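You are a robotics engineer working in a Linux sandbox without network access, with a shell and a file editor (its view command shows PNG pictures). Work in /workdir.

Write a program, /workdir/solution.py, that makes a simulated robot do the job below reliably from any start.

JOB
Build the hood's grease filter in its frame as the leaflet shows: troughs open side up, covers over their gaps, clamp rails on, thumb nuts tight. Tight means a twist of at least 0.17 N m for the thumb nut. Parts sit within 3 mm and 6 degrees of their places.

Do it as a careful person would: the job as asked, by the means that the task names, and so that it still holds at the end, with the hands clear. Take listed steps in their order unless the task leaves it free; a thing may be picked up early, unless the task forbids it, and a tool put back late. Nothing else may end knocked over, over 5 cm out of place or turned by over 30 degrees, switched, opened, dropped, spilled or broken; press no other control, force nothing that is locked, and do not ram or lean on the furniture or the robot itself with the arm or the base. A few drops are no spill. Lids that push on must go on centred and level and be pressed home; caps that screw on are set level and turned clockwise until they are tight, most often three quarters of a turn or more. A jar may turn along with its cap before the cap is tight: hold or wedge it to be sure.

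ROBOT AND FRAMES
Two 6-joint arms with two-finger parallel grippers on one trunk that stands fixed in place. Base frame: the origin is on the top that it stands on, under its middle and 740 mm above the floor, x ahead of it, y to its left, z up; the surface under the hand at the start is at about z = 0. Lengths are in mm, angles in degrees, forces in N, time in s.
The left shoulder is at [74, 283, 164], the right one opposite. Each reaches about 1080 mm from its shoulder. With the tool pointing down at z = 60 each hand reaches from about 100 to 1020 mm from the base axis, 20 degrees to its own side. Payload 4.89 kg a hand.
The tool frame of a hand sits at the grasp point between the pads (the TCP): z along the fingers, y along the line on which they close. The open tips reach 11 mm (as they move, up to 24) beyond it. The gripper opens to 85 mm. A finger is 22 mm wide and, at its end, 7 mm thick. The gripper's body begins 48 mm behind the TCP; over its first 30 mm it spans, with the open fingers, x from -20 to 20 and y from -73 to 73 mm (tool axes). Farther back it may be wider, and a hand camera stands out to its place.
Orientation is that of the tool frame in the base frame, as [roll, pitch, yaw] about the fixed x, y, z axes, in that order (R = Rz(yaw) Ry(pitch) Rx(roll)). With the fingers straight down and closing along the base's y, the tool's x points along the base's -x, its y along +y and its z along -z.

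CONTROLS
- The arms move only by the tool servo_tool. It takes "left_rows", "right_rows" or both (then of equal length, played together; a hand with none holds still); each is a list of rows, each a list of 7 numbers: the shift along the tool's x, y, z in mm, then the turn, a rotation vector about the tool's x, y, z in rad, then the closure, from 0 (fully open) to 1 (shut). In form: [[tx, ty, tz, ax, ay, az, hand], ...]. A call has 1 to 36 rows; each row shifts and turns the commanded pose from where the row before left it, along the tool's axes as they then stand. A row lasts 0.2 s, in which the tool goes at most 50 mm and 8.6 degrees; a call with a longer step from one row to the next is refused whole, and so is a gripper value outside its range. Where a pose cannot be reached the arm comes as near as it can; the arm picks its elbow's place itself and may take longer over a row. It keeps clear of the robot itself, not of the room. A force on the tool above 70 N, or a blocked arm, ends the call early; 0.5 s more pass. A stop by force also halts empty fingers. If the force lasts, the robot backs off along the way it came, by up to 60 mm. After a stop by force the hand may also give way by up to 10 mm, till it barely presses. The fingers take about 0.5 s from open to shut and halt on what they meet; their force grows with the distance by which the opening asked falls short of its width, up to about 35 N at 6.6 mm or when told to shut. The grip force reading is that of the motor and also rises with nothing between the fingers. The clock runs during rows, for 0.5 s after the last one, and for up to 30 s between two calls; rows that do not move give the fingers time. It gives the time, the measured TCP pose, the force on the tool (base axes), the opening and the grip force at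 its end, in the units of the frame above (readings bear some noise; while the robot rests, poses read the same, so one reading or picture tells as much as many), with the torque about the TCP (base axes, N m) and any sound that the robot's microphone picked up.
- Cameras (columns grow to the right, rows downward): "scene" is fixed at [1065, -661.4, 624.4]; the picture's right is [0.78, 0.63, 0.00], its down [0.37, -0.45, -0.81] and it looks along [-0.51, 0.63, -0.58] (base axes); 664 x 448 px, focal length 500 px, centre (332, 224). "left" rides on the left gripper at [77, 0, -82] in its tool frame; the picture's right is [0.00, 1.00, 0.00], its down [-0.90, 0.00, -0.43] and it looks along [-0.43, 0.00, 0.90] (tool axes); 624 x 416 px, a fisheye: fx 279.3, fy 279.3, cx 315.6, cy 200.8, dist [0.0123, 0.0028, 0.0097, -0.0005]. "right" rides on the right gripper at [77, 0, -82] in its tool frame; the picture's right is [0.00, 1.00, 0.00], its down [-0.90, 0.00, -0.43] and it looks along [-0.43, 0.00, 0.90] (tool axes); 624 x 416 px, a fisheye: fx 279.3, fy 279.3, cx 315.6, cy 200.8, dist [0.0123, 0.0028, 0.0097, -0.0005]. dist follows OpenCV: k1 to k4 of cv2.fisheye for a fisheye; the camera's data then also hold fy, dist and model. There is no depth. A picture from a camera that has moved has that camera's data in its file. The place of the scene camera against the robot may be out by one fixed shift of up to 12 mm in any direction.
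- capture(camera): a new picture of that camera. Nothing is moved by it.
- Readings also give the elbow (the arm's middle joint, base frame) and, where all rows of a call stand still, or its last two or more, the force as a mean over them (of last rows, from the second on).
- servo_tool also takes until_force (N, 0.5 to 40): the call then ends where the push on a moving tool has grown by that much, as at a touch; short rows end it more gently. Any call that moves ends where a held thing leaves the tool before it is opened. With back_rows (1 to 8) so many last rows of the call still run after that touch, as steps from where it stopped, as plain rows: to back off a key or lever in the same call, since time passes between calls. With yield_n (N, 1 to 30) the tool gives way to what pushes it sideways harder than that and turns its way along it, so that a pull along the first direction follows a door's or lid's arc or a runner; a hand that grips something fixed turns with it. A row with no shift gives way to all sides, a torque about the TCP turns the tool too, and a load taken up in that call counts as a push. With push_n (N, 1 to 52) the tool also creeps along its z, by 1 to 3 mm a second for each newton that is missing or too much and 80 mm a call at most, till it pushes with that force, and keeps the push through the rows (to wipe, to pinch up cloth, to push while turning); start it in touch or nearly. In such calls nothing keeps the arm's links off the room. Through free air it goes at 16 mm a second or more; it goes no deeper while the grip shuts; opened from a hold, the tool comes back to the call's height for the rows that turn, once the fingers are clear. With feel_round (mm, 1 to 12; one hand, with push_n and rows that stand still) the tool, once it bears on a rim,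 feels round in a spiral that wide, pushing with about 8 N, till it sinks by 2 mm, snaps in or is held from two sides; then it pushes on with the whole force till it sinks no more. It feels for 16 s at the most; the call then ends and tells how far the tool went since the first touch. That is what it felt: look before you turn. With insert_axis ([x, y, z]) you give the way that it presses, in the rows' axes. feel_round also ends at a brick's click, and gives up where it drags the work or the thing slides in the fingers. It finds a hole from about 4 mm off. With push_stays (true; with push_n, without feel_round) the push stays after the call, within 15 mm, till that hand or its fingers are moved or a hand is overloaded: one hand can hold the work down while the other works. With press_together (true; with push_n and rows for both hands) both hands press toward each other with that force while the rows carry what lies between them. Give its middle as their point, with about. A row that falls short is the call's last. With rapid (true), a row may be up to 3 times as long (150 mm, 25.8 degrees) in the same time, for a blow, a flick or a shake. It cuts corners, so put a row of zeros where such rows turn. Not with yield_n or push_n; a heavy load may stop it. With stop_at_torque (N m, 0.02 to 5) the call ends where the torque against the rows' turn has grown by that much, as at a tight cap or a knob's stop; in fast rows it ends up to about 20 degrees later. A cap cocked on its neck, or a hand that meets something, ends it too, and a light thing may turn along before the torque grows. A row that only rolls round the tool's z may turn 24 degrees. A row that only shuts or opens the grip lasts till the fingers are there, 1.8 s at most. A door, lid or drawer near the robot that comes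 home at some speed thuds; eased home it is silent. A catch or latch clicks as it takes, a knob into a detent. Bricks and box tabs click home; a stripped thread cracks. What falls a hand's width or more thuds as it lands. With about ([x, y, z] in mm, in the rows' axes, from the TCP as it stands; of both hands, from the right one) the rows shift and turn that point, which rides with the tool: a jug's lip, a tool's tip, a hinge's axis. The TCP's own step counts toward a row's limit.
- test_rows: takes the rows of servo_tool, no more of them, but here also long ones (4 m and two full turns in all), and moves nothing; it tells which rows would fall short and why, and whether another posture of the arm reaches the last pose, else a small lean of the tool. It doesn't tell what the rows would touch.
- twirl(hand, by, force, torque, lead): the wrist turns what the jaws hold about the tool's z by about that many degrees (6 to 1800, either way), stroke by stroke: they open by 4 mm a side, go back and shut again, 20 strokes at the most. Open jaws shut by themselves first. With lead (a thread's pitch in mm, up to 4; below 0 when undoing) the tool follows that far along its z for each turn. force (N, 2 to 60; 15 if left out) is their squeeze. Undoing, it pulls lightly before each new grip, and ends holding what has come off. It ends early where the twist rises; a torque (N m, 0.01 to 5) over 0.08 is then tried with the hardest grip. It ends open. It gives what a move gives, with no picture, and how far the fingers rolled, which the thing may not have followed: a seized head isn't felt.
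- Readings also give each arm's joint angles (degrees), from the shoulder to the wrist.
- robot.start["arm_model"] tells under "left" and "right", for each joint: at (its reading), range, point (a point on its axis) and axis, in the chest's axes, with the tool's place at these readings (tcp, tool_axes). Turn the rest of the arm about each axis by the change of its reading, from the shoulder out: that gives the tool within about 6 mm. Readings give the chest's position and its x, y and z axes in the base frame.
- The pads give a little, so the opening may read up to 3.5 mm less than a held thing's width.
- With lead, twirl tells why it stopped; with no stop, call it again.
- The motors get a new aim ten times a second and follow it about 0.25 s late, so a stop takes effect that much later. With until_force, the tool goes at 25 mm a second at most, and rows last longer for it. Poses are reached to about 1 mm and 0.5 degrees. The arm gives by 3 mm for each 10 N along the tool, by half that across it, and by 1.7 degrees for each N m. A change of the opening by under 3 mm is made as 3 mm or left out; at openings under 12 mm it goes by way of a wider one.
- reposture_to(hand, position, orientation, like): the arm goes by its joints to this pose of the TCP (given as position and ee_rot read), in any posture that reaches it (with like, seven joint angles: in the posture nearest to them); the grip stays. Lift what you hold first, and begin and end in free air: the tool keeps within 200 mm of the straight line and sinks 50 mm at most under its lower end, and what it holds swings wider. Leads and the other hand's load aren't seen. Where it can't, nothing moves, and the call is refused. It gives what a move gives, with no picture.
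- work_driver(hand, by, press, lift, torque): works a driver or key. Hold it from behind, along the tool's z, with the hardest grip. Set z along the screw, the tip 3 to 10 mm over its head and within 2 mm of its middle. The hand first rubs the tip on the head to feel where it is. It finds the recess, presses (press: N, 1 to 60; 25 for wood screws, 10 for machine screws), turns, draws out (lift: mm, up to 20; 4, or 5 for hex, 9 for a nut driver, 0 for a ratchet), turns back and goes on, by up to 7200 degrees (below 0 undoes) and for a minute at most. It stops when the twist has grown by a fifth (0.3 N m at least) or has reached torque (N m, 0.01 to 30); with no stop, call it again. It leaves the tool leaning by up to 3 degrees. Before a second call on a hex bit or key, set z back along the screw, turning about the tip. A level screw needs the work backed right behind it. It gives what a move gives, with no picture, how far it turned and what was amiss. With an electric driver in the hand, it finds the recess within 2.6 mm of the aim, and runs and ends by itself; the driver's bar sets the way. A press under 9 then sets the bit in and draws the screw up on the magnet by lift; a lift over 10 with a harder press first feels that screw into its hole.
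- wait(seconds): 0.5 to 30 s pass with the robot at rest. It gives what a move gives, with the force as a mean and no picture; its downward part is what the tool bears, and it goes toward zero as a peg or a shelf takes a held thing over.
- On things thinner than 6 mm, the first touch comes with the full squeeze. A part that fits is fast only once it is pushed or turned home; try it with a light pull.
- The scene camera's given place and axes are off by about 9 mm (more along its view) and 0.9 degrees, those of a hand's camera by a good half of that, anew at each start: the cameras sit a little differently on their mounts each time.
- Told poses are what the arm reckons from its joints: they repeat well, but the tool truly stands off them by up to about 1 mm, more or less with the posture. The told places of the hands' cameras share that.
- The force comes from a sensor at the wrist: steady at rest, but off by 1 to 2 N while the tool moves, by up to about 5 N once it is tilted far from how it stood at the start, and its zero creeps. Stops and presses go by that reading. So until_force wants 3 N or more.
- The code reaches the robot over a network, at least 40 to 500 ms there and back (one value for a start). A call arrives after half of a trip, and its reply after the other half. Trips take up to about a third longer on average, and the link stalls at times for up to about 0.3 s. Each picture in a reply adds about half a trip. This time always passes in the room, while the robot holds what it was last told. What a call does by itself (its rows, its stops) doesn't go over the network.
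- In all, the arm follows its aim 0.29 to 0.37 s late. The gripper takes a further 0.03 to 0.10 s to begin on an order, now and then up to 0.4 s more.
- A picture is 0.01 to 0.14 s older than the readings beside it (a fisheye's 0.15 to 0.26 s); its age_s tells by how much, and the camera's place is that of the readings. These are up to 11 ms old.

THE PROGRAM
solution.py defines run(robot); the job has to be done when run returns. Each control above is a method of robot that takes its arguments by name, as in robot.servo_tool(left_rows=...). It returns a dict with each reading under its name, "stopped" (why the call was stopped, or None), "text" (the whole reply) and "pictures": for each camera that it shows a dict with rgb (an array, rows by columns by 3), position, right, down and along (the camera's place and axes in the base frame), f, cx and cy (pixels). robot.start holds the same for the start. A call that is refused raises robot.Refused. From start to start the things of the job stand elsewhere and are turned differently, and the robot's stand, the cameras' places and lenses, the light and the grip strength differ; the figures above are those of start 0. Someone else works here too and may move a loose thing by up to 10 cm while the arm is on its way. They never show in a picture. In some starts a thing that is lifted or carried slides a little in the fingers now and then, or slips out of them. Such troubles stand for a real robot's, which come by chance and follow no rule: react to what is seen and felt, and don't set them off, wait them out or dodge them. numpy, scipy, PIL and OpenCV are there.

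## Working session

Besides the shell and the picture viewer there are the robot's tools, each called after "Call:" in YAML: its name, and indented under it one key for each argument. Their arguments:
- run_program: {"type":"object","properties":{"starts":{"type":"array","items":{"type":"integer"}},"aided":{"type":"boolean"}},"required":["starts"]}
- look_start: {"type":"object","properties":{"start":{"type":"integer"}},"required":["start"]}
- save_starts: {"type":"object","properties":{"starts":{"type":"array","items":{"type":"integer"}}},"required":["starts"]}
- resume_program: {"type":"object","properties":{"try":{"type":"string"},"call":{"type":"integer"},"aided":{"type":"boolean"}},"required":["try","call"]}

Start 0 reads:
clock: 0.0
left_position: [528.2, 333.7, 306.5]
left_ee_rot: [180.0, 0.0, -180.0]
left_wrist_force: [0.0, 0.0, 0.0]
left_wrist_torque: [0.0, 0.0, 0.0]
left_width: 85.2
left_grip_force: 0.1
left_joint angles: [-5.9, -4.5, 0.0, 100.2, 95.7, 90.0, -6.0]
left_elbow: [28.0, 409.9, 588.1]
right_position: [547.7, -121.1, 351.8]
right_ee_rot: [180.0, 0.0, -180.0]
right_wrist_force: [0.0, 0.0, 0.0]
right_wrist_torque: [0.0, 0.0, 0.0]
right_width: 85.2
right_grip_force: 0.0
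right_joint angles: [17.9, 8.7, 0.0, 79.9, 88.6, 90.0, 17.9]
right_elbow: [118.9, -394.0, 584.1]
chest position: [-0.0, -0.0, 164.1]
chest axes: [[1.0, 0.0, 0.0], [0.0, 1.0, 0.0], [0.0, 0.0, 1.0]]
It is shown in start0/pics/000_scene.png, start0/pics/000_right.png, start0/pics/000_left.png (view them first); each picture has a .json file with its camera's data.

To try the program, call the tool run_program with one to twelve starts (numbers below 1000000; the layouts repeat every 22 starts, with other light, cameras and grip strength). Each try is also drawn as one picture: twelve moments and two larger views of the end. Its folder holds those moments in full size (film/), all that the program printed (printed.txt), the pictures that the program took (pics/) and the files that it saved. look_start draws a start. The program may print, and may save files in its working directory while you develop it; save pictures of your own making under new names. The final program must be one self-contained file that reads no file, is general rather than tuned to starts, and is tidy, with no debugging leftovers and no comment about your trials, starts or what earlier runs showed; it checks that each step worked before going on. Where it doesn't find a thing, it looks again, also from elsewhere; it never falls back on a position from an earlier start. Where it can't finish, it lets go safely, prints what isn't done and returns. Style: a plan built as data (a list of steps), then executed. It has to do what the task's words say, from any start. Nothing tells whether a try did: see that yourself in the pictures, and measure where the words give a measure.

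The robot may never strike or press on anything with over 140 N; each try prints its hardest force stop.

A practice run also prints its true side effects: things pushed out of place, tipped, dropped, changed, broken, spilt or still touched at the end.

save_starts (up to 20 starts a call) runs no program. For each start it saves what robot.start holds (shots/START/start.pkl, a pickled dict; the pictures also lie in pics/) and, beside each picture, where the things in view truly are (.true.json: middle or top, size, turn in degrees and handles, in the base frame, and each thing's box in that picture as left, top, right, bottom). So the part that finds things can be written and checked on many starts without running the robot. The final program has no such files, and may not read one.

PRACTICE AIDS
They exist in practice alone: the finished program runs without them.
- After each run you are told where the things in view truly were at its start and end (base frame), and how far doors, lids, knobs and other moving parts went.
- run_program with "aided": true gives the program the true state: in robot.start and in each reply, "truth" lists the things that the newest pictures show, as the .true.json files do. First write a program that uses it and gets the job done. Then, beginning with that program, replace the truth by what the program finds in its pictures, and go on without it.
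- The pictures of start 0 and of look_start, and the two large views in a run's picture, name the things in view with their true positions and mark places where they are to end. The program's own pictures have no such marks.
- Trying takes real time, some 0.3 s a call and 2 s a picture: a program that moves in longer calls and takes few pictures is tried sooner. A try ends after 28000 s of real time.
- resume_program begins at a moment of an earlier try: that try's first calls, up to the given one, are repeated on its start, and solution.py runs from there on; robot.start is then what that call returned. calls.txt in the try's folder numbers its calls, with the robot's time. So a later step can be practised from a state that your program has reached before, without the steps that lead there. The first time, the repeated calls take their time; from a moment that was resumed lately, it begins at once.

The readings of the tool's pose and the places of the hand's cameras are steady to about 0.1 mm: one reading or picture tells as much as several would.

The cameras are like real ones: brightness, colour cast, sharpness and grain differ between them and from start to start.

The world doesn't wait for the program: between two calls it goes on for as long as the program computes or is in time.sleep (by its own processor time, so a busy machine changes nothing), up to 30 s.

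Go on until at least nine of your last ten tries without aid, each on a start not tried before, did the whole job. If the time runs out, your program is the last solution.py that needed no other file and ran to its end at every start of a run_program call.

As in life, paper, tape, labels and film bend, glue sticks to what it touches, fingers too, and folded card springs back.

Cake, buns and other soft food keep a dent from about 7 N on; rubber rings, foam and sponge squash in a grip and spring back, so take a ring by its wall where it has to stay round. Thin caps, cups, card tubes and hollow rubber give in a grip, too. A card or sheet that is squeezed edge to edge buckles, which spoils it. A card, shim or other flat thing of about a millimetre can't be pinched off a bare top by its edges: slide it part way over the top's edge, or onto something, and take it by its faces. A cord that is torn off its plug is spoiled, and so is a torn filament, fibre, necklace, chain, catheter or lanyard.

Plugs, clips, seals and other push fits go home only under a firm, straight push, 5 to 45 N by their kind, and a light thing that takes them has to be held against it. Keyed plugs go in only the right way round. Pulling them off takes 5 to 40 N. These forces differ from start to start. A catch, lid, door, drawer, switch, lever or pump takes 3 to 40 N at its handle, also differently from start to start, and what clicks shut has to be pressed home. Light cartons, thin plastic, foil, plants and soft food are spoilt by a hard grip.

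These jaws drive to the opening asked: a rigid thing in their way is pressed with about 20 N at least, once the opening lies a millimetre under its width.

```bash
cd /workdir; ls -laR . | head -50; cat start0/pics/*.json; nproc; free -g; python3 -c "import cv2, numpy, scipy; print(cv2.__version__, numpy.__version__, scipy.__version__)"
```

```text
.:
total 16
drwxr-xr-x  4 agent agent 4096 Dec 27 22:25 .
drwxr-xr-x 22 root  root  4096 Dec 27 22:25 ..
drwxr-xr-x  2 agent agent 4096 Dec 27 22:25 pics
drwxr-xr-x  3 agent agent 4096 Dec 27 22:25 start0

./pics:
total 8
drwxr-xr-x 2 agent agent 4096 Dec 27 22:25 .
drwxr-xr-x 4 agent agent 4096 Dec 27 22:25 ..

./start0:
total 12
drwxr-xr-x 3 agent agent 4096 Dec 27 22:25 .
drwxr-xr-x 4 agent agent 4096 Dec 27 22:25 ..
drwxr-xr-x 2 agent agent 4096 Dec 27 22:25 pics

./start0/pics:
total 1304
drwxr-xr-x 2 agent agent   4096 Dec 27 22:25 .
drwxr-xr-x 3 agent agent   4096 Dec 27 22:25 ..
-rw-r--r-- 1 agent agent    266 Jan  1  1970 000_left.json
-rw-r--r-- 1 agent agent 363628 Jan  1  1970 000_left.png
-rw-r--r-- 1 agent agent    268 Jan  1  1970 000_right.json
-rw-r--r-- 1 agent agent 392426 Jan  1  1970 000_right.png
-rw-r--r-- 1 agent agent    196 Jan  1  1970 000_scene.json
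-rw-r--r-- 1 agent agent 555521 Jan  1  1970 000_scene.png
{"position": [451.2, 334.1, 388.1], "right": [-0.0012, 1.0, -0.0003], "down": [0.903, 0.0011, 0.4297], "along": [0.4297, 0.0003, -0.903], "f": 279.3, "cx": 315.6, "cy": 200.8, "fy": 279.3, "dist": [0.0123, 0.0028, 0.0097, -0.0005], "model": "fisheye", "age_s": 0.22}{"position": [470.7, -121.8, 433.6], "right": [-0.0024, 1.0, 0.0005], "down": [0.9025, 0.002, 0.4307], "along": [0.4307, 0.0016, -0.9025], "f": 279.3, "cx": 315.6, "cy": 200.8, "fy": 279.3, "dist": [0.0123, 0.0028, 0.0097, -0.0005], "model": "fisheye", "age_s": 0.211}{"position": [1065.0, -661.4, 624.4], "right": [0.7755, 0.6313, 0.0], "down": [0.3678, -0.4518, -0.8127], "along": [-0.5131, 0.6303, -0.5826], "f": 500.4, "cx": 332.0, "cy": 224.0, "age_s": 0.082}2
               total        used        free      shared  buff/cache   available
Mem:               3           0           3           0           0           3
Swap:              0           0           0
4.12.0 2.3.5 1.16.1
```

View /workdir/start0/pics/000_scene.png

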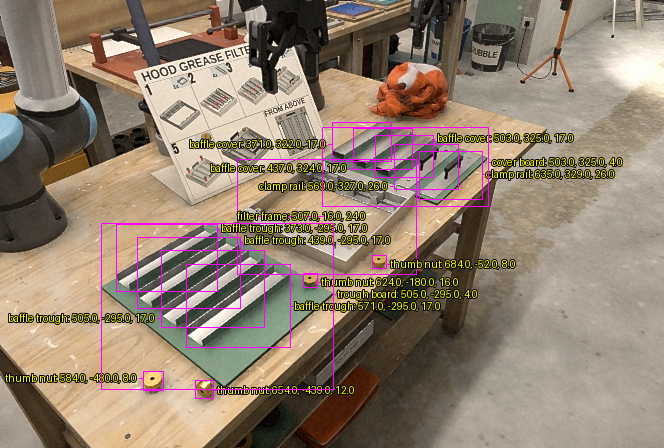

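View /workdir/start0/pics/000_right.png

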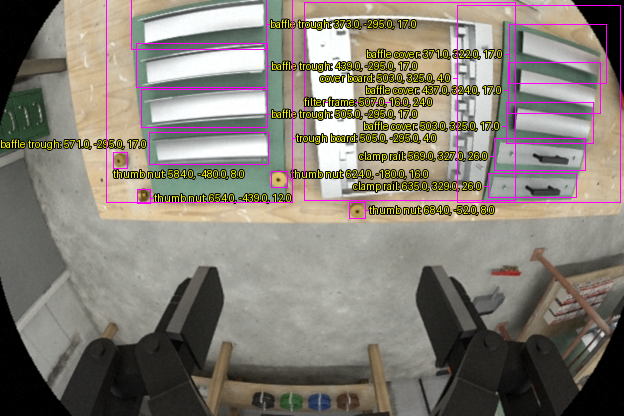

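View /workdir/start0/pics/000_left.png

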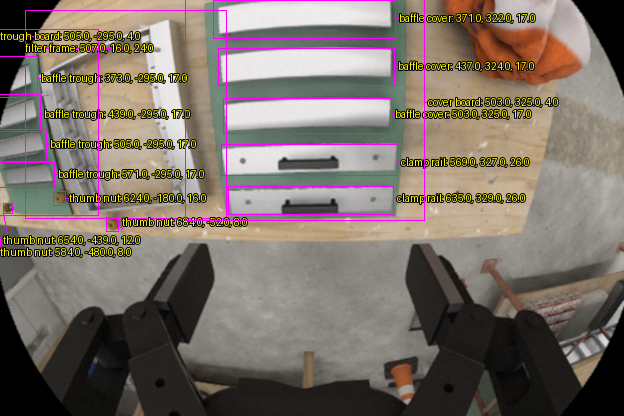

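Call:
save_starts:
  starts: [0,1,2,3,4,5,6,7,8,9,10,11,12,13,14,15,16,17,18,19]

```text
shots/0: start.pkl, pics/000_scene.true.json, pics/000_right.true.json, pics/000_left.true.json
shots/1: start.pkl, pics/000_scene.true.json, pics/000_right.true.json, pics/000_left.true.json
shots/2: start.pkl, pics/000_scene.true.json, pics/000_right.true.json, pics/000_left.true.json
shots/3: start.pkl, pics/000_scene.true.json, pics/000_right.true.json, pics/000_left.true.json
shots/4: start.pkl, pics/000_scene.true.json, pics/000_right.true.json, pics/000_left.true.json
shots/5: start.pkl, pics/000_scene.true.json, pics/000_right.true.json, pics/000_left.true.json
shots/6: start.pkl, pics/000_scene.true.json, pics/000_right.true.json, pics/000_left.true.json
shots/7: start.pkl, pics/000_scene.true.json, pics/000_right.true.json, pics/000_left.true.json
shots/8: start.pkl, pics/000_scene.true.json, pics/000_right.true.json, pics/000_left.true.json
shots/9: start.pkl, pics/000_scene.true.json, pics/000_right.true.json, pics/000_left.true.json
shots/10: start.pkl, pics/000_scene.true.json, pics/000_right.true.json, pics/000_left.true.json
shots/11: start.pkl, pics/000_scene.true.json, pics/000_right.true.json, pics/000_left.true.json
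shots/12: start.pkl, pics/000_scene.true.json, pics/000_right.true.json, pics/000_left.true.json
shots/13: start.pkl, pics/000_scene.true.json, pics/000_right.true.json, pics/000_left.true.json
shots/14: start.pkl, pics/000_scene.true.json, pics/000_right.true.json, pics/000_left.true.json
shots/15: start.pkl, pics/000_scene.true.json, pics/000_right.true.json, pics/000_left.true.json
shots/16: start.pkl, pics/000_scene.true.json, pics/000_right.true.json, pics/000_left.true.json
shots/17: start.pkl, pics/000_scene.true.json, pics/000_right.true.json, pics/000_left.true.json
shots/18: start.pkl, pics/000_scene.true.json, pics/000_right.true.json, pics/000_left.true.json
shots/19: start.pkl, pics/000_scene.true.json, pics/000_right.true.json, pics/000_left.true.json
```

Call:
look_start:
  start: 1

```text
clock: 0.0
left_position: [604.8, 373.5, 351.9]
left_ee_rot: [180.0, 0.0, -180.0]
left_wrist_force: [0.0, 0.0, 0.0]
left_wrist_torque: [0.0, 0.0, 0.0]
left_width: 85.2
left_grip_force: 0.0
left_joint angles: [-9.3, 5.2, 0.0, 83.9, 89.1, 90.0, -9.3]
left_elbow: [99.0, 418.9, 587.0]
right_position: [545.8, -129.0, 315.0]
right_ee_rot: [-180.0, 0.0, 180.0]
right_wrist_force: [0.0, 0.0, 0.0]
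right_wrist_torque: [0.0, 0.0, 0.0]
right_width: 85.2
right_grip_force: 0.2
right_joint angles: [17.2, 8.0, 0.0, 86.0, 94.0, 90.0, 17.2]
right_elbow: [115.0, -396.1, 585.1]
chest position: [0.1, 0.1, 164.0]
chest axes: [[1.0, 0.0, 0.0], [0.0, 1.0, 0.0], [0.0, 0.0, 1.0]]
pictures: runs/002_start1/pics/000_scene.png, runs/002_start1/pics/000_right.png, runs/002_start1/pics/000_left.png
```

```bash
cd /workdir; ls shots/0 shots/0/pics; cat shots/0/pics/000_scene.true.json; echo; python3 -c "
import pickle
s=pickle.load(open('shots/0/start.pkl','rb'))
for k,v in s.items():
    if k=='pictures':
        for c,p in v.items(): print(c,{a:(b.shape if hasattr(b,'shape') else b) for a,b in p.items()})
    else: print(k,':',v)
"
```

```text
shots/0:
pics
start.pkl

shots/0/pics:
000_left.json
000_left.png
000_left.true.json
000_right.json
000_right.png
000_right.true.json
000_scene.json
000_scene.png
000_scene.true.json
{"time_s": 0.0, "things": [{"name": "filter frame", "centre": [507.0, 16.0, 24.0], "size": [282.0, 268.0, 48.0], "yaw": 95.0, "tilt": 0, "foot_top_z": [0.0, 48.0], "box": [237, 159, 416, 274]}, {"name": "baffle trough", "centre": [571.0, -295.0, 17.0], "size": [196.0, 40.0, 18.0], "yaw": 90.0, "tilt": 0, "foot_top_z": [8.0, 26.0], "box": [186, 264, 290, 347]}, {"name": "baffle trough", "centre": [505.0, -295.0, 17.0], "size": [196.0, 40.0, 18.0], "yaw": 90.0, "tilt": 0, "foot_top_z": [8.0, 26.0], "box": [161, 250, 264, 327]}, {"name": "baffle trough", "centre": [439.0, -295.0, 17.0], "size": [196.0, 40.0, 18.0], "yaw": 90.0, "tilt": 0, "foot_top_z": [8.0, 26.0], "box": [137, 237, 240, 308]}, {"name": "baffle trough", "centre": [373.0, -295.0, 17.0], "size": [196.0, 40.0, 18.0], "yaw": 90.0, "tilt": 0, "foot_top_z": [8.0, 26.0], "box": [116, 224, 217, 291]}, {"name":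 "baffle cover", "centre": [503.0, 325.0, 17.0], "size": [216.0, 40.0, 18.0], "yaw": 91.0, "tilt": 0, "foot_top_z": [8.0, 26.0], "box": [375, 135, 433, 177]}, {"name": "baffle cover", "centre": [437.0, 324.0, 17.0], "size": [216.0, 40.0, 18.0], "yaw": 91.0, "tilt": 0, "foot_top_z": [8.0, 26.0], "box": [353, 128, 412, 169]}, {"name": "baffle cover", "centre": [371.0, 322.0, 17.0], "size": [216.0, 40.0, 18.0], "yaw": 91.0, "tilt": 0, "foot_top_z": [8.0, 26.0], "box": [332, 122, 391, 161]}, {"name": "clamp rail", "centre": [635.0, 329.0, 26.0], "size": [250.0, 40.0, 35.0], "yaw": 91.0, "tilt": 0, "foot_top_z": [8.0, 43.0], "box": [419, 151, 482, 199]}, {"name": "clamp rail", "centre": [569.0, 327.0, 26.0], "size": [250.0, 40.0, 35.0], "yaw": 91.0, "tilt": 0, "foot_top_z": [8.0, 43.0], "box": [394, 144, 458, 189]}, {"name": "thumb nut", "centre": [654.0, -439.0, 12.0], "size": [25.0, 25.0, 15.0], "yaw": 9.0, "tilt": 90, "foot_top_z": [-5.0, 28.0], "box": [195, 380, 213, 398]}, {"name": "thumb nut", "centre": [584.0, -480.0, 8.0], "size": [25.0, 25.0, 15.0], "yaw": -32.0, "tilt": 0, "foot_top_z": [0.0, 15.0], "box": [143, 371, 163, 390]}, {"name": "thumb nut", "centre": [684.0, -52.0, 8.0], "size": [25.0, 25.0, 15.0], "yaw": -95.0, "tilt": 0, "foot_top_z": [0.0, 15.0], "box": [372, 255, 386, 268]}, {"name": "thumb nut", "centre": [624.0, -180.0, 16.0], "size": [25.0, 25.0, 15.0], "yaw": -45.0, "tilt": 0, "foot_top_z": [8.0, 23.0], "box": [303, 273, 317, 287]}, {"name": "cover board", "centre": [503.0, 325.0, 4.0], "size": [270.0, 330.0, 8.0], "yaw": 91.0, "tilt": 0, "foot_top_z": [0.0, 8.0], "box": [322, 127, 488, 206]}, {"name": "trough board", "centre": [505.0, -295.0, 4.0], "size": [250.0, 330.0, 8.0], "yaw": 90.0, "tilt": 0, "foot_top_z": [0.0, 8.0], "box": [101, 223, 333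, 389]}]}
stopped : None
text : clock: 0.0
left_position: [528.2, 333.7, 306.5]
left_ee_rot: [180.0, 0.0, -180.0]
left_wrist_force: [0.0, 0.0, 0.0]
left_wrist_torque: [0.0, 0.0, 0.0]
left_width: 85.2
left_grip_force: 0.1
left_joint angles: [-5.9, -4.5, 0.0, 100.2, 95.7, 90.0, -6.0]
left_elbow: [28.0, 409.9, 588.1]
right_position: [547.7, -121.1, 351.8]
right_ee_rot: [180.0, 0.0, -180.0]
right_wrist_force: [0.0, 0.0, 0.0]
right_wrist_torque: [0.0, 0.0, 0.0]
right_width: 85.2
right_grip_force: 0.0
right_joint angles: [17.9, 8.7, 0.0, 79.9, 88.6, 90.0, 17.9]
right_elbow: [118.9, -394.0, 584.1]
chest position: [-0.0, -0.0, 164.1]
chest axes: [[1.0, 0.0, 0.0], [0.0, 1.0, 0.0], [0.0, 0.0, 1.0]]
clock : 0.0
left_position : [528.2, 333.7, 306.5]
left_ee_rot : [180.0, 0.0, -180.0]
left_wrist_force : [0.0, 0.0, 0.0]
left_wrist_torque : [0.0, 0.0, 0.0]
left_width : 85.2
left_grip_force : 0.1
left_joint angles : [-5.9, -4.5, 0.0, 100.2, 95.7, 90.0, -6.0]
left_elbow : [28.0, 409.9, 588.1]
right_position : [547.7, -121.1, 351.8]
right_ee_rot : [180.0, 0.0, -180.0]
right_wrist_force : [0.0, 0.0, 0.0]
right_wrist_torque : [0.0, 0.0, 0.0]
right_width : 85.2
right_grip_force : 0.0
right_joint angles : [17.9, 8.7, 0.0, 79.9, 88.6, 90.0, 17.9]
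right_elbow : [118.9, -394.0, 584.1]
chest position : [-0.0, -0.0, 164.1]
chest axes : [[1.0, 0.0, 0.0], [0.0, 1.0, 0.0], [0.0, 0.0, 1.0]]
scene {'position': (3,), 'right': (3,), 'down': (3,), 'along': (3,), 'f': 500.4, 'cx': 332.0, 'cy': 224.0, 'age_s': 0.082, 'rgb': (448, 664, 3)}
right {'position': (3,), 'right': (3,), 'down': (3,), 'along': (3,), 'f': 279.3, 'cx': 315.6, 'cy': 200.8, 'fy': 279.3, 'dist': (4,), 'model': 'fisheye', 'age_s': 0.211, 'rgb': (416, 624, 3)}
left {'position': (3,), 'right': (3,), 'down': (3,), 'along': (3,), 'f': 279.3, 'cx': 315.6, 'cy': 200.8, 'fy': 279.3, 'dist': (4,), 'model': 'fisheye', 'age_s': 0.22, 'rgb': (416, 624, 3)}
arm_model : {'left': {'at': [-5.91, -4.46, 0.0, 100.18, 95.67, 89.99, -5.95], 'range': [[-170.0, 170.0], [-95.0, 112.0], [0.0, 0.0], [2.0, 164.0], [-66.0, 273.0], [-170.0, 170.0], [-175.0, 175.0]], 'point': [[60.0, 420.0, 0.0], [74.2, 282.7, 0.0], [74.2, 282.7, 0.0], [27.9, 409.6, 423.7], [415.8, 449.8, 384.6], [428.9, 323.5, 384.6], [528.3, 333.7, 284.6]], 'axis': [[0.0, 0.0, -1.0], [-0.103, 0.9947, 0.0], [0.0, 0.0, 0.0], [-0.103, 0.9947, 0.0], [0.103, -0.9947, 0.0], [0.9947, 0.103, -0.0009], [0.0009, 0.0002, 1.0]], 'slides': [False, False, False, False, False, False, False], 'tcp': [528.2, 333.7, 142.5], 'tool_axes': [[-1.0, 0.0007, 0.0009], [0.0007, 1.0, -0.0002], [-0.0009, -0.0002, -1.0]]}, 'right': {'at': [17.93, 8.67, 0.0, 79.92, 88.61, 89.96, 17.9], 'range': [[-170.0, 170.0], [-95.0, 112.0], [0.0, 0.0], [2.0, 164.0], [-66.0, 273.0], [-170.0, 170.0], [-175.0, 175.0]], 'point': [[60.0, -420.0, 0.0], [17.5, -288.7, 0.0], [17.5, -288.7, 0.0], [118.8, -393.6, 420.2], [491.7, -273.0, 429.8], [452.6, -152.1, 429.8], [547.7, -121.3, 329.8]], 'axis': [[0.0, 0.0, 1.0], [-0.3079, 0.9514, 0.0], [0.0, 0.0, 0.0], [-0.3079, 0.9514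, 0.0], [0.3079, -0.9514, 0.0], [-0.9514, -0.3079, -0.0002], [0.0, 0.0007, -1.0]], 'slides': [False, False, False, False, False, False, False], 'tcp': [547.7, -121.2, 187.8], 'tool_axes': [[-1.0, -0.0005, 0.0], [-0.0005, 1.0, 0.0007], [0.0, 0.0007, -1.0]]}}
```

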